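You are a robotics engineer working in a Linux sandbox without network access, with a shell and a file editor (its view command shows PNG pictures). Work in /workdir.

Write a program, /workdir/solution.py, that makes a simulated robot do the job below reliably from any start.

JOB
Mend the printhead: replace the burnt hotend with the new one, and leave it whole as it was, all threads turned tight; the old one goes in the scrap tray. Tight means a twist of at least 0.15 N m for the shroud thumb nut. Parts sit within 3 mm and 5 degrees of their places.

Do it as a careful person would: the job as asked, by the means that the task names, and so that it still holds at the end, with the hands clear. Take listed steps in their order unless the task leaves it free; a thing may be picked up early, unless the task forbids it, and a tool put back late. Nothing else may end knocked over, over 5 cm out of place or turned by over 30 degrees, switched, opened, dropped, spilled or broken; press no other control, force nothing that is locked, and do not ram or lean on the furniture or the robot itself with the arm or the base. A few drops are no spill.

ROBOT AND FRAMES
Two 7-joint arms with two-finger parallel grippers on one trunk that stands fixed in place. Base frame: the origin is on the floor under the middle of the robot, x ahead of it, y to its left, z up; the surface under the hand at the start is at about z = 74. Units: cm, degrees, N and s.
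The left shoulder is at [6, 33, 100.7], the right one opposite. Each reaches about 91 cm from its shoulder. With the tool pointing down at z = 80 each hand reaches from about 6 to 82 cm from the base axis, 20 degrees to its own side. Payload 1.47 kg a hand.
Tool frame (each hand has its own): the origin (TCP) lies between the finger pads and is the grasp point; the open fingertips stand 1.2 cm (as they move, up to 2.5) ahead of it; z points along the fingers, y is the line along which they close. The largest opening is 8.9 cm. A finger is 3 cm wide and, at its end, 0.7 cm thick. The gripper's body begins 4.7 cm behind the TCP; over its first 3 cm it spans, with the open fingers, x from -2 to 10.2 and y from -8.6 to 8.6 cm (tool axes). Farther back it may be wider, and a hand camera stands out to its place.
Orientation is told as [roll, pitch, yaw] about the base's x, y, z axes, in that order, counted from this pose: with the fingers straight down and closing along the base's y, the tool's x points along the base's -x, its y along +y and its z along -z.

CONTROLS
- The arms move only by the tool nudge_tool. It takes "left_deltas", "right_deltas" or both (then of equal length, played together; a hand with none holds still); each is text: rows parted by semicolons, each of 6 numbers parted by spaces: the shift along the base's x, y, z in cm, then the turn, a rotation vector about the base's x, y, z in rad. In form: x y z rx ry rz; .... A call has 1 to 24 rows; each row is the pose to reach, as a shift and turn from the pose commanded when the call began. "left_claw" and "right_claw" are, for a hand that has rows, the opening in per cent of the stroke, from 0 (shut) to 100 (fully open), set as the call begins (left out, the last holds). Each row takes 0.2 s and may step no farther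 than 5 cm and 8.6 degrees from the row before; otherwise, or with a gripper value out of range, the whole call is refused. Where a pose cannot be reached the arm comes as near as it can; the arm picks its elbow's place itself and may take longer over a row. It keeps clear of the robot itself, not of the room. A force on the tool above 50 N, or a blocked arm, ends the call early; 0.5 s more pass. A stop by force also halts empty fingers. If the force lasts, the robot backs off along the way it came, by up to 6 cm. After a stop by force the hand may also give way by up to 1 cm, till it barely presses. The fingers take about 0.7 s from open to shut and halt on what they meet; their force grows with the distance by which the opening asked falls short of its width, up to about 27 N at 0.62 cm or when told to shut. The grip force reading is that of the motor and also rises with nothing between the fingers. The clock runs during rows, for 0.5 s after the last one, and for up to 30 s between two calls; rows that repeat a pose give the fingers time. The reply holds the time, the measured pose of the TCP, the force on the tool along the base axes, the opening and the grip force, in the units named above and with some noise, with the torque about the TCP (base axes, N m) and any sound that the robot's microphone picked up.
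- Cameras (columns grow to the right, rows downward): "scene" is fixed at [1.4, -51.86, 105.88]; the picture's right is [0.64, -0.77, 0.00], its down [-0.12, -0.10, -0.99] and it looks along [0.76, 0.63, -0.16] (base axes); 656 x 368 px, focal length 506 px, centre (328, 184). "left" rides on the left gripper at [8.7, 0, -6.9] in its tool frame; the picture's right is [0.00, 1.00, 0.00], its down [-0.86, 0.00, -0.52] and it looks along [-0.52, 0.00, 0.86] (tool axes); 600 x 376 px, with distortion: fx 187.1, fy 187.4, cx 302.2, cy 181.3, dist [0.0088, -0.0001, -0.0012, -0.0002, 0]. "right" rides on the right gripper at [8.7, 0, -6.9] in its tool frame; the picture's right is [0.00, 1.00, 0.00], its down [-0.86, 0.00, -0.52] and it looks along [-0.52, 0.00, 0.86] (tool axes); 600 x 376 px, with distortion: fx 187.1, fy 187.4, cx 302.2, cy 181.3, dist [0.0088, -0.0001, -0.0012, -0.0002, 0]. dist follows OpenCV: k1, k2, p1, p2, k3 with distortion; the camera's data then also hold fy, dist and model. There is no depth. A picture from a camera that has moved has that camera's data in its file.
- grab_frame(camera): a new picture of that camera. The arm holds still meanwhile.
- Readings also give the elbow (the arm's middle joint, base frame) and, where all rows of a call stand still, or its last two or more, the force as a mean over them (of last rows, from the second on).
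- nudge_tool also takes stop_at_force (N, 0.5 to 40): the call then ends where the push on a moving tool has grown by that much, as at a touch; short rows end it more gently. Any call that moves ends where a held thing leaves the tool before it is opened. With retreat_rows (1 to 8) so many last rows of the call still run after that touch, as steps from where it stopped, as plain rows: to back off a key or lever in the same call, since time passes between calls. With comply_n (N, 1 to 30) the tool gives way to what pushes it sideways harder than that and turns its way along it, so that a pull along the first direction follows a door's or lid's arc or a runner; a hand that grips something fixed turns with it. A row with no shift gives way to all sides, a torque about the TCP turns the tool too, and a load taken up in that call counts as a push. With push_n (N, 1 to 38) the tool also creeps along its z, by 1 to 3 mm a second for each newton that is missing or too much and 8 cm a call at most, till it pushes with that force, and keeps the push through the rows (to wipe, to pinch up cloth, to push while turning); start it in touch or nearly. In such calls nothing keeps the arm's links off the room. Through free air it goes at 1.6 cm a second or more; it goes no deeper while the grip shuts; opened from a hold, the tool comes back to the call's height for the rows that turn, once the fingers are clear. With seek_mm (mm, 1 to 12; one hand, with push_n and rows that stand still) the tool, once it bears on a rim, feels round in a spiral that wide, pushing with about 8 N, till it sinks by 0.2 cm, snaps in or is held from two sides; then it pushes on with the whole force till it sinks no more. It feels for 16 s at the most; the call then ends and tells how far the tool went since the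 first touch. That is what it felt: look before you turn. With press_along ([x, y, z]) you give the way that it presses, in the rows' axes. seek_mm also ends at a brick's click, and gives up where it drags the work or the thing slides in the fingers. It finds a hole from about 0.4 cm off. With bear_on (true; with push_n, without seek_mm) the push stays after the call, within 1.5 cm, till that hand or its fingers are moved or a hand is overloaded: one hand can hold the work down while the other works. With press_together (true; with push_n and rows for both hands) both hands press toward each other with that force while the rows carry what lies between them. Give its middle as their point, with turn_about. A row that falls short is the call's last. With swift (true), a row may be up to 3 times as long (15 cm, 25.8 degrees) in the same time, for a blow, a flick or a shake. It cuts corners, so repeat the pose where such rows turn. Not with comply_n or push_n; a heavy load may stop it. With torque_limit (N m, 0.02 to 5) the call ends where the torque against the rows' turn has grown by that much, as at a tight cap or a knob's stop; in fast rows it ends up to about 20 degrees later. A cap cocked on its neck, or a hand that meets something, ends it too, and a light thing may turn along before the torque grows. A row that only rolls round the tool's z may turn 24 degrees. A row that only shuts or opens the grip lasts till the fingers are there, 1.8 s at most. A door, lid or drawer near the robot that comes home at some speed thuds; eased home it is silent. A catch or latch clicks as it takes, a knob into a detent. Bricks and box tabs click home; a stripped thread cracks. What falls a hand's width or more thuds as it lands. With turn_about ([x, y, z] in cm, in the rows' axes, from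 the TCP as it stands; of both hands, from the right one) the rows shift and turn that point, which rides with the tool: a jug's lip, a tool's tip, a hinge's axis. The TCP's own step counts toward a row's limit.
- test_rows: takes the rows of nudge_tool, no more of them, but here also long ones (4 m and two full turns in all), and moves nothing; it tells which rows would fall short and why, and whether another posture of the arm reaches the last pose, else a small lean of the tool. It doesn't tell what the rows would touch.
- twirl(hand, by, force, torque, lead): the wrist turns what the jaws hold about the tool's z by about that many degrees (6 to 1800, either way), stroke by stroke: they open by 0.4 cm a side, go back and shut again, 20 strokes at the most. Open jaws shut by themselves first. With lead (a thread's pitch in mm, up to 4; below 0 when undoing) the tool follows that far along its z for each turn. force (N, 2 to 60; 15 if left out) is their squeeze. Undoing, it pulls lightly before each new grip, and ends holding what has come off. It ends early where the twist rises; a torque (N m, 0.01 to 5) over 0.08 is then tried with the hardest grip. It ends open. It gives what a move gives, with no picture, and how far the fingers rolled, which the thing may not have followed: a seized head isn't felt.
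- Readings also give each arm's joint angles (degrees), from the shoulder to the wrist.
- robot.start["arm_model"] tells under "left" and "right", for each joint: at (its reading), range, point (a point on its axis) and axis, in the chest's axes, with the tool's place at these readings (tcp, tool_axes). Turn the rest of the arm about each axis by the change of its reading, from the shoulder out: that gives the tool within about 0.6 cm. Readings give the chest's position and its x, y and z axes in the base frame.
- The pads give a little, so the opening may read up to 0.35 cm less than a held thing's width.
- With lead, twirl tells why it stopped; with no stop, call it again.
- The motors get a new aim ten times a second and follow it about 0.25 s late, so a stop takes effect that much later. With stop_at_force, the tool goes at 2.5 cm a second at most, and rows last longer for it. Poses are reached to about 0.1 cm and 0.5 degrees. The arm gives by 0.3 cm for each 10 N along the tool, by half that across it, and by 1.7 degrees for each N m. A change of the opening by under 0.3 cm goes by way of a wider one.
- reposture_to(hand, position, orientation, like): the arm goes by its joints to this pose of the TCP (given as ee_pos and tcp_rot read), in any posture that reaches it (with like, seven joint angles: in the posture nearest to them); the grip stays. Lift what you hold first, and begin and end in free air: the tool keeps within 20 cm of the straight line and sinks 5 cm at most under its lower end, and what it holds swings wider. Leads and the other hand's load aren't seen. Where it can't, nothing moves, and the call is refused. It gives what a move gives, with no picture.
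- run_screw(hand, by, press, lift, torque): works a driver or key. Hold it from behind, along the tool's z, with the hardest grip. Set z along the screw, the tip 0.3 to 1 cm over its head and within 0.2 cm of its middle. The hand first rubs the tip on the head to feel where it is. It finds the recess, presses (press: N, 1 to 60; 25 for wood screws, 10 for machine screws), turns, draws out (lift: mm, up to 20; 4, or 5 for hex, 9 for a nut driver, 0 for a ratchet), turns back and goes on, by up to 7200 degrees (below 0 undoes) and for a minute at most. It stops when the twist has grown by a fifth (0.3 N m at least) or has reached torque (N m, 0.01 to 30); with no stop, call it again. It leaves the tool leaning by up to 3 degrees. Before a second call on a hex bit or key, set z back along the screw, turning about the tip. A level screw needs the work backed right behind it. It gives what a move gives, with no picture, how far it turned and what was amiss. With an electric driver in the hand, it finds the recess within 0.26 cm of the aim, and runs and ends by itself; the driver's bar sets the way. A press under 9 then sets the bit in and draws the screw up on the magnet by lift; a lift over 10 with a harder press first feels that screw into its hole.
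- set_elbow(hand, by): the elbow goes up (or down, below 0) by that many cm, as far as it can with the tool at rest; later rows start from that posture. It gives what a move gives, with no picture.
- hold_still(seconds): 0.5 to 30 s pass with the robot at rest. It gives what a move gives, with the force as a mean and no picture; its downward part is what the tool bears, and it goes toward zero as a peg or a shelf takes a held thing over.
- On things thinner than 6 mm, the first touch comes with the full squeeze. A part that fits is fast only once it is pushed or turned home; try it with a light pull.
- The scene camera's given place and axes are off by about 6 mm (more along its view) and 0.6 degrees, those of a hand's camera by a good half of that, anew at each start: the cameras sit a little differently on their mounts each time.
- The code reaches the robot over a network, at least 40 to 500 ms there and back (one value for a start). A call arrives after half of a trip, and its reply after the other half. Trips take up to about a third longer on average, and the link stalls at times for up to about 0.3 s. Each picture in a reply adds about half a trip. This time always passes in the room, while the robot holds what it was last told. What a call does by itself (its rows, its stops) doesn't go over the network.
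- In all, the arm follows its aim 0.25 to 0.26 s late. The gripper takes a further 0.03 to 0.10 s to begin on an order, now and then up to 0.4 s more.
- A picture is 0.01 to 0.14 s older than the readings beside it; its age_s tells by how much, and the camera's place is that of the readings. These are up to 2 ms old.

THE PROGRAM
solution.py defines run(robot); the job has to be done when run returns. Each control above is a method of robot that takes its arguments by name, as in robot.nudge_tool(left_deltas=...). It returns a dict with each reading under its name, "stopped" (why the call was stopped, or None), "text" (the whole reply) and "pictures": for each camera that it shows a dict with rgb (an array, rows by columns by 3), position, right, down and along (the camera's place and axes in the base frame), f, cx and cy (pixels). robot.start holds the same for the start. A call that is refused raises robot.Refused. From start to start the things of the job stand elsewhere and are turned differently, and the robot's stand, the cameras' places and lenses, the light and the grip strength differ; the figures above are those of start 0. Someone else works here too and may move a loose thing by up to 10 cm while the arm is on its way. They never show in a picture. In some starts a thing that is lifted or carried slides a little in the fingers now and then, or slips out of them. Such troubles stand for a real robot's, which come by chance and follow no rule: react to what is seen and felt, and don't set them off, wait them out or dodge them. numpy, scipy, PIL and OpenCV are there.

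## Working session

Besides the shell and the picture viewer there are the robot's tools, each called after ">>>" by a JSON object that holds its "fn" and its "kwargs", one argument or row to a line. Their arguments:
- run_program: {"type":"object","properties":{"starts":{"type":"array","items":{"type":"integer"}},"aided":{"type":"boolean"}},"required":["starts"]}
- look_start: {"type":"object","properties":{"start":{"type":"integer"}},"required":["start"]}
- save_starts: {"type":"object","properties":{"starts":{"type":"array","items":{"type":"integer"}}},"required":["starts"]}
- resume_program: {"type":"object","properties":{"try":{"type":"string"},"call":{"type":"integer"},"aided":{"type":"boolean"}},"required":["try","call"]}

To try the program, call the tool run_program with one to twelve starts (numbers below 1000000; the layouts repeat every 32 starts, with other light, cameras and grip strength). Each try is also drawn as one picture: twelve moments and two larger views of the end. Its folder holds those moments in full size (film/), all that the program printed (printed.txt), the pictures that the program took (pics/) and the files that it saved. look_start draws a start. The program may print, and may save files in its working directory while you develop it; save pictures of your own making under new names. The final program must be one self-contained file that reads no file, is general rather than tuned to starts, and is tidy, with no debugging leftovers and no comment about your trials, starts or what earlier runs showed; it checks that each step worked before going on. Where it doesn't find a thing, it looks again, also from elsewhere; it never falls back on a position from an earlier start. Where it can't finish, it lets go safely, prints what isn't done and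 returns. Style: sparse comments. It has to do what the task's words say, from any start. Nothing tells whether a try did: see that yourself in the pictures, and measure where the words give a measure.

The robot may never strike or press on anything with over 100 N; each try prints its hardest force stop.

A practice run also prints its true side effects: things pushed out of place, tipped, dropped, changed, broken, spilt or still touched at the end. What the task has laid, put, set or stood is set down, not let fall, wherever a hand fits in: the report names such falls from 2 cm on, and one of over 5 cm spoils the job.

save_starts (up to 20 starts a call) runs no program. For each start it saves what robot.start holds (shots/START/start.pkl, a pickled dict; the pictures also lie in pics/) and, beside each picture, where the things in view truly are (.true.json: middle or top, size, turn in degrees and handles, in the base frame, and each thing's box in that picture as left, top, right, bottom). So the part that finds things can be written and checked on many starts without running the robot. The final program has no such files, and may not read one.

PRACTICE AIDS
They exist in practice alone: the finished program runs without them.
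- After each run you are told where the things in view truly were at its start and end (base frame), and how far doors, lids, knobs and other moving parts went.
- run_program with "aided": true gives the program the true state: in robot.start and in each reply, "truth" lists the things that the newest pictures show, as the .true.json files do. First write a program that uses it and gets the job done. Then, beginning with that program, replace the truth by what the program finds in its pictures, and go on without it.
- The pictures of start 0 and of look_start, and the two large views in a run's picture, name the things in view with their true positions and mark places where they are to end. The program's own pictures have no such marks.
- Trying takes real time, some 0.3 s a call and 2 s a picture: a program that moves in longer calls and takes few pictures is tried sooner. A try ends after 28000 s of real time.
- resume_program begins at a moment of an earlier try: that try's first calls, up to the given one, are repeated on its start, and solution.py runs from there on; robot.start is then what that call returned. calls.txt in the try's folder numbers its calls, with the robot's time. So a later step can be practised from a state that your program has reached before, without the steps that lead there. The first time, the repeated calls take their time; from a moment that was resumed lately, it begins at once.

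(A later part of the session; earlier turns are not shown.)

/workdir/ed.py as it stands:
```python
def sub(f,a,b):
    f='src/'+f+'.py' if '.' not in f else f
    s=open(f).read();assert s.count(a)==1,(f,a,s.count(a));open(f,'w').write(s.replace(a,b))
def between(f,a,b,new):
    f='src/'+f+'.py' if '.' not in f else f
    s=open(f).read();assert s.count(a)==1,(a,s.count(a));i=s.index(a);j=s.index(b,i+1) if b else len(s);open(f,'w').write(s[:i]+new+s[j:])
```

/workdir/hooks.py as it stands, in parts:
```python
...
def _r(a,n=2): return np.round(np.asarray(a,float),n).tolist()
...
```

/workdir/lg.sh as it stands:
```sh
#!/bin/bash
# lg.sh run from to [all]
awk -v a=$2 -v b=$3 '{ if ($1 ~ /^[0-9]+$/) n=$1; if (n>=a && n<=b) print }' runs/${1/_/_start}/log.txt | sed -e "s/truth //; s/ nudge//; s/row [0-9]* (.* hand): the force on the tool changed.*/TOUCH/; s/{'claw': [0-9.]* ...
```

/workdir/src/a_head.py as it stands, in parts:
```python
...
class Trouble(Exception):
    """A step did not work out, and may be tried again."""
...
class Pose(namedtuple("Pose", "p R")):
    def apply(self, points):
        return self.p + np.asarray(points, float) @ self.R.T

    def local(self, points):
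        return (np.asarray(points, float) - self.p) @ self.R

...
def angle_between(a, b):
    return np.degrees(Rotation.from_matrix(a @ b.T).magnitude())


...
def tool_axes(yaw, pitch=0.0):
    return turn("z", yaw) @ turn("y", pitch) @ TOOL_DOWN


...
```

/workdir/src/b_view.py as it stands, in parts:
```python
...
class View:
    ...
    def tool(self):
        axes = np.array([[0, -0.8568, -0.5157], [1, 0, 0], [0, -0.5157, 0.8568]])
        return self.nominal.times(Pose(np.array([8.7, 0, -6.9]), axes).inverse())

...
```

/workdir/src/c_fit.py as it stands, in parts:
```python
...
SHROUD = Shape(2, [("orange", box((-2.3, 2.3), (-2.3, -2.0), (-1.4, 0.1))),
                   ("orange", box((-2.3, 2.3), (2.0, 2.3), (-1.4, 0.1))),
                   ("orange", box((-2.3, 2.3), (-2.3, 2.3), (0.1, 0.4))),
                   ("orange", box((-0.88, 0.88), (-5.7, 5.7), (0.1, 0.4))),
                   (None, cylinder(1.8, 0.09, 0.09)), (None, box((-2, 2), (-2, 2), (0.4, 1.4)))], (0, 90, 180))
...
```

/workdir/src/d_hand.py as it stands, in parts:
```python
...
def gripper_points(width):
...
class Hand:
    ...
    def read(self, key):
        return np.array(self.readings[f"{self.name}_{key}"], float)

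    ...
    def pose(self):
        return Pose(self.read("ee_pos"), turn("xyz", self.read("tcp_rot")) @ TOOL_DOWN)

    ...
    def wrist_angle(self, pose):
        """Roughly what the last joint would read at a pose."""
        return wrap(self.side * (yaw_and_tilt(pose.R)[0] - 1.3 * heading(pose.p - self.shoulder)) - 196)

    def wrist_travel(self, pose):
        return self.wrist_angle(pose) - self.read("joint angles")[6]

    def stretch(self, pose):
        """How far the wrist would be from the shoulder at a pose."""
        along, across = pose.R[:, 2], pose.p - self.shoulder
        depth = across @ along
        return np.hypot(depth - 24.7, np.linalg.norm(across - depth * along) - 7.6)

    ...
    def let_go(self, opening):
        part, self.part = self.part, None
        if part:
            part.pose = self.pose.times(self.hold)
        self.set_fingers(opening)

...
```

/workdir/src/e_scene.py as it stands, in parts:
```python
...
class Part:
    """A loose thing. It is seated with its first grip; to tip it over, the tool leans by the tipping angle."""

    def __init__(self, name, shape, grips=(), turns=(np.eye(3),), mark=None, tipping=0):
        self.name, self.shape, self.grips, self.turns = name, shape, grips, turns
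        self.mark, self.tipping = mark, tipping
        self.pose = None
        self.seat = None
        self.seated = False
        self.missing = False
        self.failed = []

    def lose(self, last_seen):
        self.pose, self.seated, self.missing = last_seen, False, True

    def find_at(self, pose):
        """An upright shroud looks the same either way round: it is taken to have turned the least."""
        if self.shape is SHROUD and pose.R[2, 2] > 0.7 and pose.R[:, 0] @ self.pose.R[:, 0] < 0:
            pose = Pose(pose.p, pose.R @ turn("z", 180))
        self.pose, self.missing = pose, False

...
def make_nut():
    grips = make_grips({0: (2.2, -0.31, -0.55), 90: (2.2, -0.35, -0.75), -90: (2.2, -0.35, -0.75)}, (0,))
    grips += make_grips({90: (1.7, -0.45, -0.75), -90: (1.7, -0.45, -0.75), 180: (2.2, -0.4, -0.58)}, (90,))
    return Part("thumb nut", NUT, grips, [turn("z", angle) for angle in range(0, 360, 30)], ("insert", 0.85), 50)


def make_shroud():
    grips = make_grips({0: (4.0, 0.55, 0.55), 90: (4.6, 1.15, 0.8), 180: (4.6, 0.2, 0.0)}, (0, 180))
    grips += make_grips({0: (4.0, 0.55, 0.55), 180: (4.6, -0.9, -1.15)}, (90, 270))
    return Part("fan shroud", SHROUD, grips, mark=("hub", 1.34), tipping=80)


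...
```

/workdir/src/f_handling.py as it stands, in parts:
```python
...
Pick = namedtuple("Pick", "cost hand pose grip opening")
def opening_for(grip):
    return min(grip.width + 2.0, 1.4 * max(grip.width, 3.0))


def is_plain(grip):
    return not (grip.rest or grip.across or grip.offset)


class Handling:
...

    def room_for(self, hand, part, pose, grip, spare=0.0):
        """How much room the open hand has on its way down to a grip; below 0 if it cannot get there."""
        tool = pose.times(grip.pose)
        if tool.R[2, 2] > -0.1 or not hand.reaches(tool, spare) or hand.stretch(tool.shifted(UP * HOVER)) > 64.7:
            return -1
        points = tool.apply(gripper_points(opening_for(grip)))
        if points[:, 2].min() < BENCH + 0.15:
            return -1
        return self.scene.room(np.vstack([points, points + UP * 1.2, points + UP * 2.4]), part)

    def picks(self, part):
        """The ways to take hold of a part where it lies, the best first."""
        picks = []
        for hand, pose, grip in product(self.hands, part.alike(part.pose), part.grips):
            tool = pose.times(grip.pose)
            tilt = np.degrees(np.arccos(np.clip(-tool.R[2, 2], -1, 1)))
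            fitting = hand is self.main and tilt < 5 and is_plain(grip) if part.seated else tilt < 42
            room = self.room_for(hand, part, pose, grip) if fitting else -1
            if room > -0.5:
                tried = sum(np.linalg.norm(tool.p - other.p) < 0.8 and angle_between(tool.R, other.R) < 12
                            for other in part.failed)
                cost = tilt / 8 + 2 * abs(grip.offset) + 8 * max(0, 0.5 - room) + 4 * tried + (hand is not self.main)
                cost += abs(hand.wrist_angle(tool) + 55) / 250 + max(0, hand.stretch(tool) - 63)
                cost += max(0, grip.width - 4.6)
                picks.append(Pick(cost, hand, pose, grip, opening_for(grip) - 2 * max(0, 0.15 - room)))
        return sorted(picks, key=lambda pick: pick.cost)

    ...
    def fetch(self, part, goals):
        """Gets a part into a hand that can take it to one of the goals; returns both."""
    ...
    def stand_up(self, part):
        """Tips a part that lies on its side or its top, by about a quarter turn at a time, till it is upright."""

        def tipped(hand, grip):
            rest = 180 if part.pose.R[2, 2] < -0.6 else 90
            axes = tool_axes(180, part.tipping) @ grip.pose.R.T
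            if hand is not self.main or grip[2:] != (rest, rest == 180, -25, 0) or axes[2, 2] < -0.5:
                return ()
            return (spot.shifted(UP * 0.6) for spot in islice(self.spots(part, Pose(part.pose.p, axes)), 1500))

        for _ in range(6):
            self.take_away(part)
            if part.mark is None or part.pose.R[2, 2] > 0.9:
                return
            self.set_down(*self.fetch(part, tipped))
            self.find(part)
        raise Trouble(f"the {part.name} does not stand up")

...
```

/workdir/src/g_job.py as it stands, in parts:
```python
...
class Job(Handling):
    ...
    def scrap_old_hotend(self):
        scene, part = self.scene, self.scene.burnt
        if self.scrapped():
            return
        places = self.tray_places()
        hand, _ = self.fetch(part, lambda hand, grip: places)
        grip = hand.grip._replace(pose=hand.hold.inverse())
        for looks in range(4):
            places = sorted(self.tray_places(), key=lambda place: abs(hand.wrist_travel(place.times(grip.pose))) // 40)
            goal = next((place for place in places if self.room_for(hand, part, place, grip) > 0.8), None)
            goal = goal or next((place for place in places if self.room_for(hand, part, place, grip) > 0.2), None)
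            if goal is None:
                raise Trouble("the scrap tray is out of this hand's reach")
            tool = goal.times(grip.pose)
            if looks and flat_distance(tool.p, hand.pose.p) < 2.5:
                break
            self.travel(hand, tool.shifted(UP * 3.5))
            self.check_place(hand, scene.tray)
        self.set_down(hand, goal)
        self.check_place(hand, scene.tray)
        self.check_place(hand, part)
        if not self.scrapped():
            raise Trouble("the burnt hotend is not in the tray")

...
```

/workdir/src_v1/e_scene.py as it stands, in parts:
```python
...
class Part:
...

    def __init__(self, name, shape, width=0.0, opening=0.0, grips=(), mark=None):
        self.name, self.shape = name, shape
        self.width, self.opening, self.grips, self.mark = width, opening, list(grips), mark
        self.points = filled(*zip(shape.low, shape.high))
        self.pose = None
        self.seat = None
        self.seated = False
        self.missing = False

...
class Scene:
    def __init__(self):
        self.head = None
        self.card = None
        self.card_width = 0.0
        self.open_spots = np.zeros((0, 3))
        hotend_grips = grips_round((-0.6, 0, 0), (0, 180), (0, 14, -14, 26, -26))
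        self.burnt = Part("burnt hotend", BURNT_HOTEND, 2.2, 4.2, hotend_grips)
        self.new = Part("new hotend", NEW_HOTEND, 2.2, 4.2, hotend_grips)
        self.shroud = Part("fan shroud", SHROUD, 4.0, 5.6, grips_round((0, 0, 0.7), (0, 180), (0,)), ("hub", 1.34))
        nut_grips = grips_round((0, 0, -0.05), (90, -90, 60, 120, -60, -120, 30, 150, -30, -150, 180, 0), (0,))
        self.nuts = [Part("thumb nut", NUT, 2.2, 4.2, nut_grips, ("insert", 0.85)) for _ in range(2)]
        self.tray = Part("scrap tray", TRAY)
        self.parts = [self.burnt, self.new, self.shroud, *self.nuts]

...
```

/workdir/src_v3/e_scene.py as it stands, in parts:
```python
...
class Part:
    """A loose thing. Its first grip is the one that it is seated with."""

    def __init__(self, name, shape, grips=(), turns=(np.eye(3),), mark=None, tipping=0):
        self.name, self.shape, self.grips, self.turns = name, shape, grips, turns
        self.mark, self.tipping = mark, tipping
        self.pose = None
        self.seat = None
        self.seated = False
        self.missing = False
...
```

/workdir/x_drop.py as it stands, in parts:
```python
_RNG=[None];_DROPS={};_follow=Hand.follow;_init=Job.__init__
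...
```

```bash
cd /workdir && python3 - <<'E'
from ed import *
F='src/f_handling.py';G='src/g_job.py'
sub(F,'def room_for(self, hand, part, pose, grip, spare=0.0):','def room_for(self, hand, part, pose, grip, opening=None, spare=0.0):')
sub(F,'points = tool.apply(gripper_points(opening_for(grip)))','points = tool.apply(gripper_points(opening or opening_for(grip)))')
between(F,"            room = self.room_for(hand, part, pose, grip) if fitting else -1","        return sorted(picks",'''            tried = sum(np.linalg.norm(tool.p - other.p) < 0.8 and angle_between(tool.R, other.R) < 12 for other in part.failed)
            cost = tilt / 8 + 2 * abs(grip.offset) + max(0, grip.width - 4.6) + 4 * tried + (hand is not self.main)
            cost += abs(hand.wrist_angle(tool) + 55) / 250 + max(0, hand.stretch(tool) - 63)
            for opening, extra in ((opening_for(grip), 0), (grip.width + 1, 2.5)) if fitting else ():
                room = self.room_for(hand, part, pose, grip, opening)
                if room > -0.5:
                    picks.append(Pick(cost + extra + 12 * max(0, 0.4 - room), hand, pose, grip, opening))
                if room > 0.2:
                    break
''')
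sub(G,'self.fetch(part, lambda hand, grip: places)','self.fetch(part, lambda hand, grip: places * is_plain(grip))')
E
(python3 mock2.py 0 30 > /tmp/m1 2>&1 & python3 mock2.py 30 30 > /tmp/m2 2>&1; wait); cat /tmp/m[12] | cut -c1-260
```

```text
0 L27 thumb nut 90 [-13.2 -12.6   1.1] yaw -67 ok cpu 2 sim 73 tL(90,,-25,0) tL [] 
1 L15 fan shroud 180 [-11.3  11.7   1.4] yaw -247 ok cpu 1 sim 68 fL(180,X,-25,0) fL [] 
2 L26 new hotend 0 [-8.3  8.2  1.1] yaw 33 ok cpu 1 sim 36 nL [] 
3 L25 burnt hotend 0 [-9.5  7.8  1.1] yaw -150 ok cpu 1 sim 38 bL(0,,-25,0) [] 
4 L23 thumb nut 180 [  4.5 -10.9   0.8] yaw -141 ok cpu 5 sim 216 tL(180,X,-25,0) tL(-90,X,0,0) tL(90,,-25,0) tL [] 
5 L21 thumb nut 0 [-4.2 -5.6  1.3] yaw 19 ok cpu 2 sim 61 tL tL [] 
6 L14 fan shroud 90 [-7.  -3.3  2.3] yaw -4 GIVEUP the step failed agai cpu 20 sim 129  [] {'there is no way to move the fan shroud.'}
7 L30 thumb nut 180 [ 0.7 -7.1  3.6] yaw -251 ok cpu 4 sim 165 tL(180,X,0,0) tL(180,X,-25,0) tL(-90,X,0,0) tL(90,,-25,0) tL [] 
8 L23 new hotend 0 [ 4.8 -4.7  3.8] yaw -76 ok cpu 2 sim 53 nL nL [] 
9 L13 thumb nut 180 [-2.5  7.2  1.3] yaw -102 ok cpu 4 sim 162 tL(180,X,0,0) tL(180,X,-25,0) tL(-90,X,0,0) tL(90,,-25,0) tL [] 
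10 L24 thumb nut 0 [ 1.7 -9.1  0.8] yaw -175 ok cpu 1 sim 32 tL [] 
11 L4 burnt hotend 0 [-4.5  2.6  3.5] yaw 10 ok cpu 2 sim 38 bL(0,,25,0) [] 
12 L19 new hotend 0 [ 4.  -8.1  3.5] yaw 64 ok cpu 2 sim 62 nL nL [] 
13 L28 thumb nut 180 [ 1.4 -6.2  6.4] yaw 27 ok cpu 5 sim 160 tL(180,X,0,0) tL(180,X,-25,0) tL(-90,X,0,0) tL(90,,-25,0) tL [] 
14 L4 thumb nut 90 [-0.6  9.4  1.1] yaw -129 ok cpu 2 sim 98 tL(-90,X,-25,0) tL(90,,-25,0) tL [] 
15 L29 thumb nut 180 [ -7.5 -11.8   3.7] yaw -154 ok cpu 5 sim 153 tL(180,X,0,-0.9) tL(180,X,-25,0) tL(-90,X,0,0) tL(90,,-25,0) tL [] 
16 L17 fan shroud 180 [-12.2  -3.9   1.4] yaw -136 ok cpu 1 sim 68 fL(180,X,-25,0) fL [] 
17 L23 thumb nut 0 [-3.4 -3.4  1.3] yaw 77 ok cpu 2 sim 57 tL(0,,0,0.9) tL [] 
18 L28 new hotend 0 [-0.4 -5.7  6.3] yaw 29 ok cpu 2 sim 62 nL nL [] 
19 L18 fan shroud 90 [ -8.8 -11.4   2.3] yaw -248 GIVEUP the step failed agai cpu 16 sim 129  [] {'there is no way to move the fan shroud.'}
20 L28 new hotend 0 [-5.2 -9.8  1.1] yaw -171 ok cpu 1 sim 40 nL [] 
21 L9 thumb nut 90 [ -0.5 -10.7   1.1] yaw -132 ok cpu 3 sim 112 tL(-90,X,0,0) tL(90,,-25,0) tL [] 
22 L24 new hotend 0 [-10.2 -10.7   1.1] yaw -124 ok cpu 1 sim 35 nL [] 
23 L1 thumb nut 90 [-11.6 -10.    1.1] yaw -124 ok cpu 2 sim 90 tL(-90,,0,0) tL(90,,-25,0) tL [] 
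24 L12 new hotend 0 [-6.3  1.9  1.1] yaw -177 ok cpu 2 sim 72 nL nL nL [] 
25 L16 burnt hotend 0 [-14.   -7.4   1.1] yaw -227 ok cpu 1 sim 32 bL [] 
26 L27 fan shroud 90 [-12.7   5.5   2.3] yaw -67 GIVEUP the step failed agai cpu 13 sim 129  [] {'there is no way to move the fan shroud.'}
27 L0 thumb nut 0 [-11.7  -4.6   0.8] yaw -24 ok cpu 1 sim 29 tL [] 
28 L21 thumb nut 0 [  0.5 -12.2   0.8] yaw 18 ok cpu 1 sim 45 tL [] 
29 L29 burnt hotend 0 [-4.4  0.5  1.5] yaw -264 ok cpu 2 sim 31 bL [] 
30 L3 new hotend 0 [ -5.8 -10.6   1.1] yaw -146 ok cpu 1 sim 47 nL [] 
31 L17 thumb nut 90 [-1.2 -0.7  7.6] yaw -116 ok cpu 3 sim 125 tL(-90,,0,0) tL(-90,,0,0) tL(90,,-25,0) tL [] 
32 L28 burnt hotend 0 [-3.1 -3.2  3.8] yaw -243 ok cpu 2 sim 34 bL(0,,14,0) [] 
33 L28 fan shroud 90 [ 3.3 -6.4  5. ] yaw -148 GIVEUP the step failed agai cpu 15 sim 156 fL(90,,0,0.9) [] {'there is no way to move the fan shroud.'}
34 L2 burnt hotend 0 [ 2.6 -6.7  3.8] yaw -125 ok cpu 2 sim 61 bL(0,X,0,0) bR [] 
35 L3 new hotend 0 [-5.3 11.3  1.1] yaw -19 ok cpu 1 sim 41 nL [] 
36 L12 burnt hotend 0 [-6.4 10.2  1.1] yaw -214 ok cpu 1 sim 34 bL [] 
37 L5 thumb nut 90 [-12.7   5.3   1.1] yaw -245 ok cpu 1 sim 64 tL(90,,-25,0) tL [] 
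38 L7 fan shroud 0 [-0.3  3.5  6.5] yaw -24 ok cpu 1 sim 62 fL fL [] 
39 L31 fan shroud 0 [-11.4  -5.    1.4] yaw -151 ok cpu 1 sim 30 fL [] 
40 L17 thumb nut 0 [  3.9 -11.4   0.8] yaw -111 ok cpu 2 sim 66 tR tL [] 
41 L21 thumb nut 180 [-11.6   8.5   0.8] yaw -54 ok cpu 3 sim 126 tL(180,X,-25,0) tL(-90,X,0,0) tL(90,,-25,0) tL [] 
42 L2 thumb nut 90 [2.3 5.1 3.8] yaw 33 ok cpu 3 sim 130 tL(90,,0,0) tL(90,X,0,0) tL(90,,-25,0) tL [] 
43 L16 thumb nut 90 [-13.6   8.8   1.1] yaw -148 ok cpu 1 sim 66 tL(90,,-25,0) tL [] 
44 L21 burnt hotend 0 [-9.1 -2.4  3.9] yaw -11 ok cpu 2 sim 66 bL(0,X,0,0) bR [] 
45 L29 fan shroud 180 [0.5 8.1 7. ] yaw -176 ok cpu 2 sim 97 fL(180,X,0,0) fL(180,X,-25,0) fL [] 
46 L16 thumb nut 0 [-8.8  3.2  0.8] yaw -23 ok cpu 1 sim 29 tL [] 
47 L3 thumb nut 90 [ -5.2 -10.3   1.1] yaw -11 ok cpu 3 sim 99 tL(-90,,0,0) tL(90,,-25,0) tL [] 
48 L4 new hotend 0 [-2.7  0.4  4.4] yaw -109 ok cpu 1 sim 60 nL nL [] 
49 L1 new hotend 0 [-2.7 -2.8  4.1] yaw -135 ok cpu 2 sim 68 nL(0,X,25,0) nL [] 
50 L25 thumb nut 180 [-3.6 12.3  0.8] yaw 85 ok cpu 2 sim 137 tL(180,X,-25,0) tL(90,,0,0) tL(90,,-25,0) tL [] 
51 L12 thumb nut 180 [-9.2 -7.2  0.8] yaw -76 ok cpu 3 sim 123 tL(180,X,-25,0) tL(-90,X,0,0) tL(90,,-25,0) tL [] 
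52 L30 thumb nut 0 [ -4.1 -12.8   0.8] yaw -161 ok cpu 1 sim 34 tL [] 
53 L24 burnt hotend 0 [-0.3 -4.4  6.3] yaw -24 ok cpu 1 sim 35 bL(0,,14,0) [] 
54 L9 new hotend 0 [ -4.1 -10.9   1.1] yaw -152 ok cpu 1 sim 48 nL [] 
55 L30 thumb nut 180 [-9.9 -7.   0.8] yaw -182 ok cpu 3 sim 122 tL(180,X,-25,0) tL(-90,X,0,0) tL(90,,-25,0) tL [] 
56 L11 thumb nut 90 [4.6 5.8 3.8] yaw -164 ok cpu 2 sim 125 tL(-90,X,0,0) tL(-90,X,0,0) tL(90,,-25,0) tL [] 
57 L2 thumb nut 180 [ 2.  -4.2  6.4] yaw -218 ok cpu 5 sim 158 tL(180,X,0,-0.9) tL(180,X,-25,0) tL(-90,X,0,0) tL(90,,-25,0) tL [] 
58 L16 new hotend 0 [ 2.7 -6.7  3.8] yaw 75 ok cpu 1 sim 57 nL(0,,0,-0.9) nL [] 
59 L25 fan shroud 180 [-11.8  -3.2   1.4] yaw 67 ok cpu 1 sim 67 fL(180,X,-25,0) fL [] 
```

```bash
cd /workdir && python3 - <<'E'
from ed import *
F='src/f_handling.py';E='src/e_scene.py'
sub(F,'''        """Tips a part that lies on its side or its top, by about a quarter turn at a time, till it is upright."""
''','''        """Tips a part that lies on its side or its top till it is upright.

        A nut takes a quarter turn at a time. The shroud is stood on an ear, past its balance, and let sink.
        """
''')
sub(F,'axes = tool_axes(180, part.tipping) @ grip.pose.R.T','axes = tool_axes(180, 80 if part.shape is SHROUD and rest == 180 else 50) @ grip.pose.R.T')
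sub(E,'''    """A loose thing. It is seated with its first grip; to tip it over, the tool leans by the tipping angle."""''','''    """A loose thing. Its first grip is the one that it is seated with."""''')
sub(E,', mark=None, tipping=0):',', mark=None):')
sub(E,'        self.mark, self.tipping = mark, tipping\n','        self.mark = mark\n')
sub(E,'("insert", 0.85), 50)','("insert", 0.85))')
sub(E,'mark=("hub", 1.34), tipping=80)','mark=("hub", 1.34))')
E
python3 mock2.py 6 1; python3 mock2.py 19 1; python3 build.py dev resume=runs/024_start40/step7.pkl stop=7
```

```text
6 L14 fan shroud 90 [-7.  -3.3  2.3] yaw -4 ok cpu 1 sim 66 fL(90,,-25,0) fL [] 
19 L18 fan shroud 90 [ -8.8 -11.4   2.3] yaw -248 ok cpu 2 sim 99 fL(90,,0,0) fL(90,,-25,0) fL [] 
resume at call 159
1509 lines
```

>>> {"fn": "resume_program", "kwargs": {
  "try": "024_start40",
  "call": 159,
  "aided": true
}}

```text
start 40: the program ran to its end; ended at 729 s after 56 calls; force stops 0; side effects: none; picture: runs/025_start40/film.png
truly, at the start (base frame, cm): new hotend middle [70.5, 6.6, 75.2], turned -169.0 degrees; fan shroud middle [66.5, 15.5, 79.1], turned -90.0 degrees; shroud thumb nut middle [66.5, 20.3, 80.4], turned -90.0 degrees; shroud thumb nut middle [66.5, 10.7, 80.4], turned -90.0 degrees; burnt hotend middle [66.2, 15.5, 78.0], turned -90.0 degrees; scrap top [65.5, -5.5, 74.4], turned -88.0 degrees; scrap tray middle [65.5, -5.5, 75.4], turned -88.0 degrees
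truly, at the end (base frame, cm): new hotend middle [66.2, 15.5, 78.0], turned -90.0 degrees; fan shroud middle [66.5, 15.5, 79.1], turned 90.0 degrees; shroud thumb nut middle [62.7, 27.2, 75.1], turned 15.0 degrees; shroud thumb nut middle [51.4, 6.0, 74.9], turned 137.0 degrees; burnt hotend middle [65.3, -5.6, 75.5], turned -90.0 degrees; scrap top [65.5, -5.5, 74.4], turned -88.0 degrees; stepper driver module middle [44.2, 65.0, 75.9], turned -90.0 degrees; stepper driver module middle [48.4, 65.0, 75.9], turned 90.0 degrees
[161] Trying again: the fan shroud is not where it was.
[211] The printhead is mended.
```

```bash
cd /workdir && ./lg.sh 025_40 159 215 | grep -v "look left" | grep -v -E "(nut|tray|hotend) \[" | cut -c1-150
```

```text
 159  606.9 l hold_ 1 [66.04,15.5,82.82] y-179.8 w 4.22 F [0.6,-0.6,-1.0] J7 16.0 {'seconds': 0.5}  
STEP 7 fit_shroud after call 159 real 470
     == plan cpu 0.3 ('fan shroud','left','cost 3.8',(180,True,-25,0),'to','[52.92,15.43,80.08] y-90.0 t[-75.0,-0.0]',True)
     == take fan shroud left (180,True,-25,0) cost 3.8
 160  611.9 l 20 [56.32,13.35,81.62] y-72.1 t[-0.2,-24.9] w 7.49 F [0.0,0.3,-0.8] J7 87.2   
   fan shroud [55.6,18.1,75.4] -72.0 180 [74.0,76.8] in tool [6.92,0.79,3.64]
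   fit orange [56.42,13.17,75.4] y-149.0 moved [-0.26,0.86,0.0] score 0.39
PRINT Trying again: the fan shroud is not where it was.
 162  616.4 l 18 [58.74,12.93,89.4] y-160.2 w 8.88 F [-0.4,0.2,-0.9] J7 39.7   
   fan shroud [55.6,18.1,75.4] -72.0 180 [74.0,76.8] in tool [-1.18,-5.98,13.98]
 164  618.6 l 7 [54.47,17.85,83.32] y-159.8 w 8.88 F [-0.1,0.1,-1.0] J7 36.8   
   fan shroud [55.6,18.1,75.4] -72.0 180 [74.0,76.8] in tool [1.12,0.18,7.92]
 166  622.4 l 15 [55.34,18.96,83.21] y109.8 w 8.88 F [-0.1,0.7,-0.4] J7 -51.4   
   fan shroud [55.6,18.1,75.4] -72.0 180 [74.0,76.8] in tool [0.9,0.07,7.81]
 168  626.1 l 15 [56.6,18.44,83.39] y20.1 w 8.88 F [0.4,0.4,-0.5] J7 -135.4   
   fan shroud [55.6,18.1,75.4] -72.0 180 [74.0,76.8] in tool [1.08,-0.02,7.99]
   fit orange [55.59,18.12,75.4] y-161.7 moved [-0.0,0.0,0.0] score 0.57
   fit orange [55.55,18.13,75.0] y18.3 t[-1.8,5.6] moved [-0.04,-0.02,0.35] score 0.59
   fit orange [55.53,17.92,76.3] y-167.6 t[0.0,-90.0] moved [-0.01,-0.0,0.0] score 0.42
   fit orange [55.68,18.08,74.72] y18.2 t[-0.1,70.5] moved [-0.05,0.07,0.22] score 0.50
   fit orange [55.59,18.07,75.4] y-161.5 moved [-0.01,-0.0,0.0] score 0.80
   fit orange [55.59,18.07,75.34] y18.5 t[-1.2,-1.0] moved [-0.0,-0.01,0.01] score 0.80
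     == recognise cpu 7.7 ([55.59,18.07,75.4],'x',[0.95,0.32,0.0],'z',[0.0,0.0,-1.0])
 170  636.2 l 8 [55.35,10.44,89.49] y20.2 w 8.88 F [-1.0,0.6,1.0] J7 -128.1   
 172  638.4 l 7 [52.56,6.3,83.36] y19.7 w 8.88 F [-0.5,-0.5,-0.4] J7 -120.7   
   fan shroud [55.6,18.1,75.4] -72.0 180 [74.0,76.8] in tool [-6.85,10.07,7.97]
 174  642.2 l 15 [51.04,6.97,83.33] y110.0 w 8.88 F [0.4,0.0,0.1] J7 -35.7   
   fan shroud [55.6,18.1,75.4] -72.0 180 [74.0,76.8] in tool [-8.9,-8.09,7.93]
 176  645.9 l 15 [50.49,5.56,83.27] y-160.0 w 8.88 F [0.5,-0.3,0.1] J7 50.9   
   fan shroud [55.6,18.1,75.4] -72.0 180 [74.0,76.8] in tool [9.1,-10.04,7.85]
   fit green [51.42,6.03,74.85] y-45.1 moved [0.0,-0.01,0.0] score 0.76
   fit green [51.53,5.97,75.08] y-33.8 t[-0.0,-90.0] moved [0.02,-0.01,0.0] score 0.72
   fit green [51.42,6.05,74.85] y-43.5 moved [0.0,0.0,0.0] score 0.73
     == recognise cpu 1.6 ([51.42,6.03,74.85],'x',[0.71,-0.71,0.0],'z',[0.0,0.0,1.0])
     == plan cpu 0.2 ('fan shroud','left','cost 3.2',(180,True,-25,0),'to','[55.92,18.43,80.08] y90.0 t[75.0,0.0]',True)
     == take fan shroud left (180,True,-25,0) cost 3.2
 178  652.4 l 18 [55.98,17.11,81.55] y108.9 t[-0.2,-24.9] w 7.46 F [-0.7,-0.4,-0.4] J7 -35.1   
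   fan shroud [55.6,18.1,75.4] -72.0 180 [74.0,76.8] in tool [1.63,0.06,6.02]
   fit orange [55.58,17.97,75.4] y-161.8 moved [-0.02,-0.1,0.0] score 0.63
 180  653.8 l 3 [55.84,17.1,79.97] y107.9 t[-0.1,-25.0] w 6.48 F [-0.3,0.1,-1.0] J7 -35.0   
 181  656.2 l 9 [55.96,17.09,77.02] y107.9 t[-0.1,-25.0] w 6.48 F [0.2,-0.8,0.1] J7 -33.9 {'force': 5.0}  
 182  658.3 l 2 [55.97,17.07,77.06] y107.9 t[-0.1,-24.9] w 4.6 F [-0.2,0.1,0.3] J7 -33.9   
 183  662.9 l 20 [54.4,18.12,83.84] y166.3 t[-19.3,60.2] w 4.6 F [-0.3,-0.1,0.3] J7 144.8   
 184  664.9 l 7 [54.05,18.37,83.16] y179.9 t[0.1,80.1] w 4.6 F [-0.3,0.4,-0.6] J7 175.4   
 185  666.7 l 6 [54.04,18.53,81.52] y179.9 t[0.0,80.1] w 4.6 F [0.5,-0.7,0.1] J7 175.4 {'force': 3.0}  
 186  669.7 l 15 [54.03,18.4,80.14] y179.9 t[0.1,80.1] w 4.6 F [-0.5,-0.7,0.9] J7 175.1 {'force': 2.5}  TOUCH
 187  670.6 l 2 [54.0,18.53,80.37] y179.9 t[0.0,80.1] w 4.6 F [0.2,-0.1,-0.1] J7 175.1   
 188  671.9 l 2 [54.01,18.52,80.37] y179.9 t[0.1,80.1] w 5.8 F [0.3,0.1,-0.2] J7 175.1   
 189  673.8 l 7 [48.14,18.54,82.29] y179.9 t[0.0,80.0] w 5.8 F [0.3,0.2,0.0] J7 175.2   
 190  677.8 l 16 [57.75,19.21,89.48] y-160.0 w 8.86 F [-0.8,-0.1,0.1] J7 36.5   
   fan shroud [53.5,18.5,75.4] 180.0 0 [74.0,76.8] in tool [-4.33,-0.81,14.05]
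 192  679.8 l 6 [55.29,18.41,83.28] y-160.0 w 8.86 F [-0.6,-0.3,0.1] J7 38.3   
   fan shroud [53.5,18.5,75.4] 180.0 0 [74.0,76.8] in tool [-1.62,-0.7,7.89]
 194  683.5 l 15 [56.08,19.58,83.37] y110.2 w 8.86 F [0.2,0.5,0.6] J7 -48.2   
   fan shroud [53.5,18.5,75.4] 180.0 0 [74.0,76.8] in tool [0.15,2.84,7.95]
 196  687.3 l 15 [57.33,18.98,83.37] y19.8 w 8.86 F [0.7,0.7,-0.4] J7 -132.7   
   fan shroud [53.5,18.5,75.4] 180.0 0 [74.0,76.8] in tool [3.72,0.83,7.99]
   fit orange [53.57,18.48,75.4] y90.0 moved [-1.19,0.09,0.0] score 0.77
   fit orange [53.57,18.48,75.43] y-90.1 t[0.9,-1.7] moved [-1.34,0.15,-0.41] score 0.77
   fit orange [54.64,18.32,76.3] y-87.8 t[-0.0,-90.0] moved [-0.76,0.01,0.0] score 0.39
   fit orange [54.12,18.37,74.79] y-93.3 t[-11.3,81.5] moved [-1.4,-0.14,-0.04] score 0.40
   fit orange [54.05,18.43,75.4] y90.2 moved [-1.64,0.17,0.0] score 0.57
   fit orange [54.2,18.31,75.89] y-89.4 t[-7.7,8.6] moved [-1.44,0.03,0.19] score 0.54
     == recognise cpu 7.4 ([53.57,18.48,75.4],'x',[-0.0,1.0,0.0],'z',[0.0,0.0,1.0])
     == plan cpu 0.2 ('fan shroud','left','cost 0.6',(0,False,0,0),'to','[66.53,15.51,79.1] y0.2',True)
     == take fan shroud left (0,False,0,0) cost 0.6
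 198  700.2 l 20 [54.93,18.76,83.02] y168.4 w 6.62 F [-1.2,0.1,-0.5] J7 7.3   
 199  704.0 l 16 [53.58,18.47,82.93] y-89.8 w 6.62 F [0.9,0.0,0.0] J7 105.8   
   fan shroud [53.5,18.5,75.4] 180.0 0 [74.0,76.8] in tool [0.03,-0.03,7.53]
   fit orange [53.57,18.47,75.4] y90.2 moved [0.0,-0.02,0.0] score 0.77
 201  705.4 l 3 [53.58,18.51,81.39] y-89.8 w 5.59 F [0.3,0.2,0.1] J7 105.9   
 202  707.8 l 9 [53.64,18.56,78.25] y-89.8 w 5.59 F [-0.3,0.3,-0.3] J7 105.5 {'force': 5.0}  
 203  709.5 l 2 [53.66,18.56,78.28] y-89.8 w 4.01 F [0.1,0.4,0.1] J7 105.5   
   fan shroud [53.7,18.5,75.4] -179.0 0 [74.0,76.8] in tool [-0.07,0.02,2.88]
     == seen_hold cpu 0.0 [0.02,0.04,2.88]
 205  713.8 l 17 [66.52,15.65,83.88] y-180.0 w 4.01 F [-0.5,-1.0,-0.6] J7 20.3   
   fan shroud [66.5,15.7,81.0] 90.0 0 [79.6,82.5] in tool [-0.03,-0.04,2.88]
     == seen_hold cpu 0.0 [0.07,0.03,2.88]
 207  714.7 l 1 [66.47,15.52,83.86] y-179.9 w 4.01 F [0.2,-0.3,0.0] J7 20.4   
 208  719.4 l 24 [66.47,15.52,82.04] y-179.9 w 4.01 F [-0.5,0.2,0.4] J7 20.5 {'force': 3.0}  TOUCH
 209  720.6 l 2 [66.47,15.52,82.04] y-179.9 w 5.6 F [-0.2,0.6,0.1] J7 20.5   
 210  722.0 l 4 [66.56,15.33,85.14] y-180.0 w 5.6 F [0.0,1.0,-0.1] J7 20.3   
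   fan shroud [66.5,15.5,79.1] 90.0 0 [77.7,80.5] in tool [-0.07,-0.16,6.04]
   fit orange [66.52,15.54,79.1] y0.8 moved [-0.01,0.03,0.0] score 0.74
PRINT The printhead is mended.
 212  726.8 l 20 [35.8,30.13,100.07] y29.8 w 5.6 F [0.3,0.6,-0.3] J7 -147.2   
 213  727.8 l 2 [36.05,30.0,99.93] y30.0 w 5.6 F [0.6,0.9,0.7] J7 -146.8   
 214  728.8 r 2 [35.98,-29.96,99.97] y-29.9 w 8.86 F [-0.3,-0.4,-0.4] J7 -126.0   
END real 578
```

```bash
cd /workdir && python3 - <<'E'
from ed import *
D='src/d_hand.py';E='src/e_scene.py'
sub(D,'''        return self.wrist_angle(pose) - self.read("joint angles")[6]
''','''        downward = self.pose.R[2, 2] < -0.75
        return self.wrist_angle(pose) - (self.read("joint angles")[6] if downward else self.wrist_angle(self.pose))
''')
sub(E,'''        """An upright shroud looks the same either way round: it is taken to have turned the least."""
        if self.shape is SHROUD and pose.R[2, 2] > 0.7 and pose.R[:, 0] @ self.pose.R[:, 0] < 0:
''','''        """The shroud looks the same either way round: its ears are taken to have turned the least."""
        if self.shape is SHROUD and abs(pose.R[2, 2]) > 0.7 and (pose.R * self.pose.R).sum(0) @ (0.3, 1, 0) < 0:
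''')
E
cat >> x_drop.py <<'E'
_feel=Hand.feel
def _feel2(self,shift,force,step=0.15):
    rng=_RNG[0];sc=_JOB[0].scene;st=_STEP[0]
    if self.part and shift[2]>1.7 and force==12 and _DROPS.get(st,0)<MAXD and rng.random()<0.2:
        _DROPS[st]=_DROPS.get(st,0)+1;_feel(self,shift*rng.uniform(.3,1),force,step);part=self.part
        self.let_go(self.width+1.0);part.lose(part.pose)
        raise Trouble('DROP in lift %s at %s'%(part.name,_r(sc.head.local(part.pose.p),1)))
    return _feel(self,shift,force,step)
Hand.feel=_feel2
E
python3 build.py dev extra=x_drop.py
```

```text
1536 lines
```

>>> {"fn": "run_program", "kwargs": {
  "starts": [97,104,109,120,125,127],
  "aided": true
}}

```text
start 97: the program ran to its end; ended at 963 s after 332 calls; force stops 0; side effects: none; picture: runs/026_start97/film.png
truly, at the start (base frame, cm): new hotend middle [60.5, -6.7, 75.1], turned 175.0 degrees; fan shroud middle [66.5, 10.5, 79.1], turned -90.0 degrees; shroud thumb nut middle [66.5, 15.3, 80.4], turned -90.0 degrees; shroud thumb nut middle [66.5, 5.7, 80.4], turned -90.0 degrees; burnt hotend middle [66.2, 10.5, 78.0], turned -90.0 degrees; scrap top [76.6, -12.4, 74.4], turned -91.0 degrees
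truly, at the end (base frame, cm): new hotend middle [55.6, -6.6, 75.1], turned 178.0 degrees; fan shroud middle [56.7, 16.6, 75.4], turned -90.0 degrees; shroud thumb nut middle [67.0, 22.4, 74.9], turned -34.0 degrees; shroud thumb nut middle [57.9, 6.0, 74.9], turned -51.0 degrees; burnt hotend middle [59.5, -14.8, 75.5], turned 177.0 degrees; scrap top [61.9, -12.0, 74.4], turned -92.0 degrees; scrap tray middle [61.9, -12.0, 75.4], turned -92.0 degrees
[26] Trying again: DROP in lift thumb nut at [-0.0, 4.8, 8.9].
[72] Trying again: DROP in lift fan shroud at [-0.0, -0.0, 6.2].
[120] Trying again: DROP burnt hotend at [8.6, -25.2, 5.0].
[136] Trying again: the fingers did not get hold of the burnt hotend.
[150] Trying again: the fingers did not get hold of the burnt hotend.
[176] Trying again: the fingers did not get hold of the burnt hotend.
[190] Trying again: the fingers did not get hold of the burnt hotend.
[204] Trying again: the fingers did not get hold of the burnt hotend.
[218] Trying again: the fingers did not get hold of the burnt hotend.
[232] Trying again: the fingers did not get hold of the burnt hotend.
[246] Trying again: the fingers did not get hold of the burnt hotend.
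[260] Trying again: the fingers did not get hold of the burnt hotend.
[274] Trying again: the fingers did not get hold of the burnt hotend.
[288] Trying again: the fingers did not get hold of the burnt hotend.
[302] Trying again: the fingers did not get hold of the burnt hotend.
[316] Trying again: the fingers did not get hold of the burnt hotend.
[330] Trying again: the fingers did not get hold of the burnt hotend.
[330] Stopped: the step failed again and again. Not done: put the burnt hotend in the scrap tray; fit the new hotend; fit the fan shroud; fit and tighten the first thumb nut; fit and tighten the second thumb nut.

start 104: the program ran to its end; ended at 1061 s after 335 calls; force stops 0; side effects: none; picture: runs/026_start104/film.png
truly, at the start (base frame, cm): new hotend middle [70.5, 6.6, 75.2], turned -169.0 degrees; fan shroud middle [66.5, 15.5, 79.1], turned -90.0 degrees; shroud thumb nut middle [66.5, 20.3, 80.4], turned -90.0 degrees; shroud thumb nut middle [66.5, 10.7, 80.4], turned -90.0 degrees; burnt hotend middle [66.2, 15.5, 78.0], turned -90.0 degrees; scrap top [65.5, -5.5, 74.4], turned -88.0 degrees; scrap tray middle [65.5, -5.5, 75.4], turned -88.0 degrees
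truly, at the end (base frame, cm): new hotend middle [66.2, 15.5, 78.0], turned -90.0 degrees; fan shroud middle [66.5, 15.5, 79.1], turned -90.0 degrees; shroud thumb nut middle [66.5, 20.3, 80.8], turned -170.0 degrees; shroud thumb nut middle [66.5, 10.7, 80.8], turned 106.0 degrees; burnt hotend middle [65.1, -5.5, 75.5], turned -90.0 degrees; scrap top [65.5, -5.5, 74.4], turned -88.0 degrees
[30] Trying again: DROP in lift thumb nut at [0.0, 4.8, 9.1].
[78] Trying again: DROP in lift fan shroud at [0.1, -0.0, 6.7].
[130] Trying again: DROP in lift new hotend at [5.5, -9.1, 3.3].
[176] Trying again: DROP fan shroud at [-0.1, -0.0, 6.9].
[224] Trying again: DROP thumb nut at [-0.2, 6.7, 8.3].
[253] Trying again: the thumb nut is not yet in hand.
[295] Trying again: DROP thumb nut at [-0.1, -4.8, 8.5].
[333] The printhead is mended.

start 109: the program ran to its end; ended at 1138 s after 333 calls; force stops 0; side effects: none; picture: runs/026_start109/film.png
truly, at the start (base frame, cm): new hotend middle [60.4, -8.1, 75.1], turned 0.0 degrees; fan shroud middle [66.5, 5.5, 79.1], turned -90.0 degrees; shroud thumb nut middle [66.5, 10.3, 80.4], turned -90.0 degrees; shroud thumb nut middle [66.5, 0.7, 80.4], turned -90.0 degrees; burnt hotend middle [66.2, 5.5, 78.0], turned -90.0 degrees; scrap top [72.7, -17.5, 74.4], turned -95.0 degrees; scrap tray middle [72.7, -17.5, 75.4], turned -95.0 degrees
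truly, at the end (base frame, cm): new hotend middle [66.2, 5.5, 78.0], turned 90.0 degrees; fan shroud middle [66.5, 5.5, 79.1], turned -89.0 degrees; shroud thumb nut middle [66.5, 10.3, 80.8], turned 128.0 degrees; shroud thumb nut middle [66.5, 0.7, 80.8], turned 87.0 degrees; burnt hotend middle [72.8, -17.1, 75.5], turned -120.0 degrees; scrap top [72.7, -17.5, 74.4], turned -95.0 degrees
[26] Trying again: DROP in lift thumb nut at [-0.0, 4.8, 8.0].
[61] Trying again: DROP in lift thumb nut at [-0.0, -4.9, 8.8].
[137] Trying again: DROP new hotend at [-3.9, -8.5, 5.9].
[181] Trying again: DROP fan shroud at [-4.4, -0.1, 6.8].
[258] Trying again: the thumb nut is not yet in hand.
[266] Trying again: DROP thumb nut at [-4.0, -19.7, 4.1].
[297] Trying again: the thumb nut is not yet in hand.
[330] The printhead is mended.

start 120: the program ran to its end; ended at 867 s after 275 calls; force stops 0; side effects: none; picture: runs/026_start120/film.png
truly, at the start (base frame, cm): new hotend middle [59.7, -1.7, 75.1], turned -30.0 degrees; fan shroud middle [71.5, 20.5, 79.1], turned -90.0 degrees; shroud thumb nut middle [71.5, 25.3, 80.4], turned -90.0 degrees; shroud thumb nut middle [71.5, 15.7, 80.4], turned -90.0 degrees; burnt hotend middle [71.2, 20.5, 78.0], turned -90.0 degrees; scrap top [75.2, 1.4, 74.4], turned 101.0 degrees
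truly, at the end (base frame, cm): new hotend middle [59.7, -1.7, 75.1], turned -30.0 degrees; fan shroud middle [60.1, 20.6, 75.4], turned -109.0 degrees; shroud thumb nut middle [71.3, 32.5, 74.9], turned -55.0 degrees; shroud thumb nut middle [60.8, 35.8, 75.1], turned -84.0 degrees; burnt hotend middle [66.8, -3.4, 75.1], turned 13.0 degrees; scrap top [75.2, 1.4, 74.4], turned 101.0 degrees
[43] Trying again: DROP thumb nut at [-4.1, -4.5, 7.7].
[57] Trying again: DROP fan shroud at [-10.8, 0.1, 4.0].
[73] Trying again: DROP burnt hotend at [-4.7, -5.4, 5.8].
[110] Trying again: the left hand does not get to its place.
[149] Trying again: the left hand does not get to its place.
[175] Trying again: the left hand does not get to its place.
[192] Trying again: there is no way to move the burnt hotend.
[200] Trying again: there is no way to move the burnt hotend.
[208] Trying again: there is no way to move the burnt hotend.
[216] Trying again: there is no way to move the burnt hotend.
[224] Trying again: there is no way to move the burnt hotend.
[232] Trying again: there is no way to move the burnt hotend.
[240] Trying again: there is no way to move the burnt hotend.
[248] Trying again: there is no way to move the burnt hotend.
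[256] Trying again: there is no way to move the burnt hotend.
[264] Trying again: there is no way to move the burnt hotend.
[272] Trying again: there is no way to move the burnt hotend.
[272] Stopped: the step failed again and again. Not done: put the burnt hotend in the scrap tray; fit the new hotend; fit the fan shroud; fit and tighten the first thumb nut; fit and tighten the second thumb nut.

start 125: the program ran to its end; ended at 947 s after 293 calls; force stops 0; side effects: none; picture: runs/026_start125/film.png
truly, at the start (base frame, cm): new hotend middle [49.0, -14.3, 75.1], turned -179.0 degrees; fan shroud middle [66.5, 5.5, 79.1], turned -90.0 degrees; shroud thumb nut middle [66.5, 10.3, 80.4], turned -90.0 degrees; shroud thumb nut middle [66.5, 0.7, 80.4], turned -90.0 degrees; burnt hotend middle [66.2, 5.5, 78.0], turned -90.0 degrees; scrap top [61.4, -11.5, 74.4], turned 82.0 degrees; scrap tray middle [61.4, -11.5, 75.4], turned 82.0 degrees
truly, at the end (base frame, cm): new hotend middle [66.2, 5.5, 78.0], turned -90.0 degrees; fan shroud middle [66.5, 5.4, 79.1], turned -90.0 degrees; shroud thumb nut middle [66.5, 10.3, 80.8], turned -37.0 degrees; shroud thumb nut middle [66.5, 0.7, 80.8], turned 112.0 degrees; burnt hotend middle [60.5, -13.0, 75.5], turned -179.0 degrees; scrap top [61.1, -12.8, 74.4], turned 81.0 degrees; stepper driver module middle [44.2, 55.0, 75.9], turned -90.0 degrees; stepper driver module middle [48.4, 55.0, 75.9], turned 90.0 degrees; stepper driver module middle [44.2, 59.5, 75.9], turned 90.0 degrees; scrap tray middle [61.1, -12.8, 75.4], turned 81.0 degrees; stepper driver module middle [48.4, 59.5, 75.9], turned -90.0 degrees; stepper driver module middle [44.2, 64.0, 75.9], turned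 -90.0 degrees
[27] Trying again: DROP thumb nut at [0.3, 7.8, 7.9].
[59] Trying again: DROP fan shroud at [-10.1, 5.3, 3.8].
[75] Trying again: DROP burnt hotend at [-2.1, -8.1, 7.5].
[135] Trying again: DROP fan shroud at [-6.5, 3.8, 6.6].
[175] Trying again: the thumb nut is not yet in hand.
[193] Trying again: the thumb nut is not yet in hand.
[200] Trying again: DROP thumb nut at [0.4, 18.8, 4.2].
[226] Trying again: the thumb nut is not yet in hand.
[290] The printhead is mended.

start 127: the program ran to its end; ended at 1344 s after 442 calls; force stops 0; side effects: none; picture: runs/026_start127/film.png
truly, at the start (base frame, cm): new hotend middle [74.7, 5.3, 75.1], turned 146.0 degrees; fan shroud middle [66.5, 5.5, 79.1], turned -90.0 degrees; shroud thumb nut middle [66.5, 10.3, 80.4], turned -90.0 degrees; shroud thumb nut middle [66.5, 0.7, 80.4], turned -90.0 degrees; burnt hotend middle [66.2, 5.5, 78.0], turned -90.0 degrees; scrap top [57.5, -17.2, 74.4], turned -76.0 degrees; scrap tray middle [57.5, -17.2, 75.4], turned -76.0 degrees; stepper driver module middle [44.2, 55.0, 75.9], turned -90.0 degrees; stepper driver module middle [48.4, 55.0, 75.9], turned 90.0 degrees
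truly, at the end (base frame, cm): new hotend middle [66.2, 5.5, 78.0], turned -90.0 degrees; fan shroud middle [66.5, 5.6, 79.1], turned -90.0 degrees; shroud thumb nut middle [66.5, 10.3, 80.8], turned 117.0 degrees; shroud thumb nut middle [66.5, 0.7, 80.8], turned 28.0 degrees; burnt hotend middle [57.5, -17.2, 75.5], turned 90.0 degrees; scrap top [57.5, -17.2, 74.4], turned -76.0 degrees; scrap tray middle [57.5, -17.2, 75.4], turned -76.0 degrees; stepper driver module middle [44.2, 55.0, 75.9], turned -90.0 degrees; stepper driver module middle [48.4, 55.0, 75.9], turned 90.0 degrees; stepper driver module middle [44.2, 59.5, 75.9], turned 90.0 degrees; stepper driver module middle [48.4, 59.5, 75.9], turned -90.0 degrees; bed relay middle [52.6, 59.5, 76.0], turned -90.0 degrees; stepper driver module middle [44.2, 64.0, 75.9], turned -90.0 degrees; terminal plug middle [56.8, 59.5, 75.8], turned -90.0 degrees; terminal plug middle [52.6, 64.0, 75.8], turned -90.0 degrees
[50] Trying again: DROP thumb nut at [0.0, -4.8, 8.4].
[108] Trying again: DROP burnt hotend at [-2.7, -7.1, 8.5].
[150] Trying again: the burnt hotend is not yet in hand.
[169] Trying again: the burnt hotend is not yet in hand.
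[188] Trying again: the burnt hotend is not yet in hand.
[207] Trying again: the burnt hotend is not yet in hand.
[261] Trying again: DROP fan shroud at [-7.0, 3.8, 7.0].
[287] Trying again: the fan shroud is not yet in hand.
[341] Trying again: DROP thumb nut at [-2.8, -4.7, 7.9].
[388] Trying again: the thumb nut is not yet in hand.
[407] Trying again: the thumb nut is not yet in hand.
[439] The printhead is mended.
```

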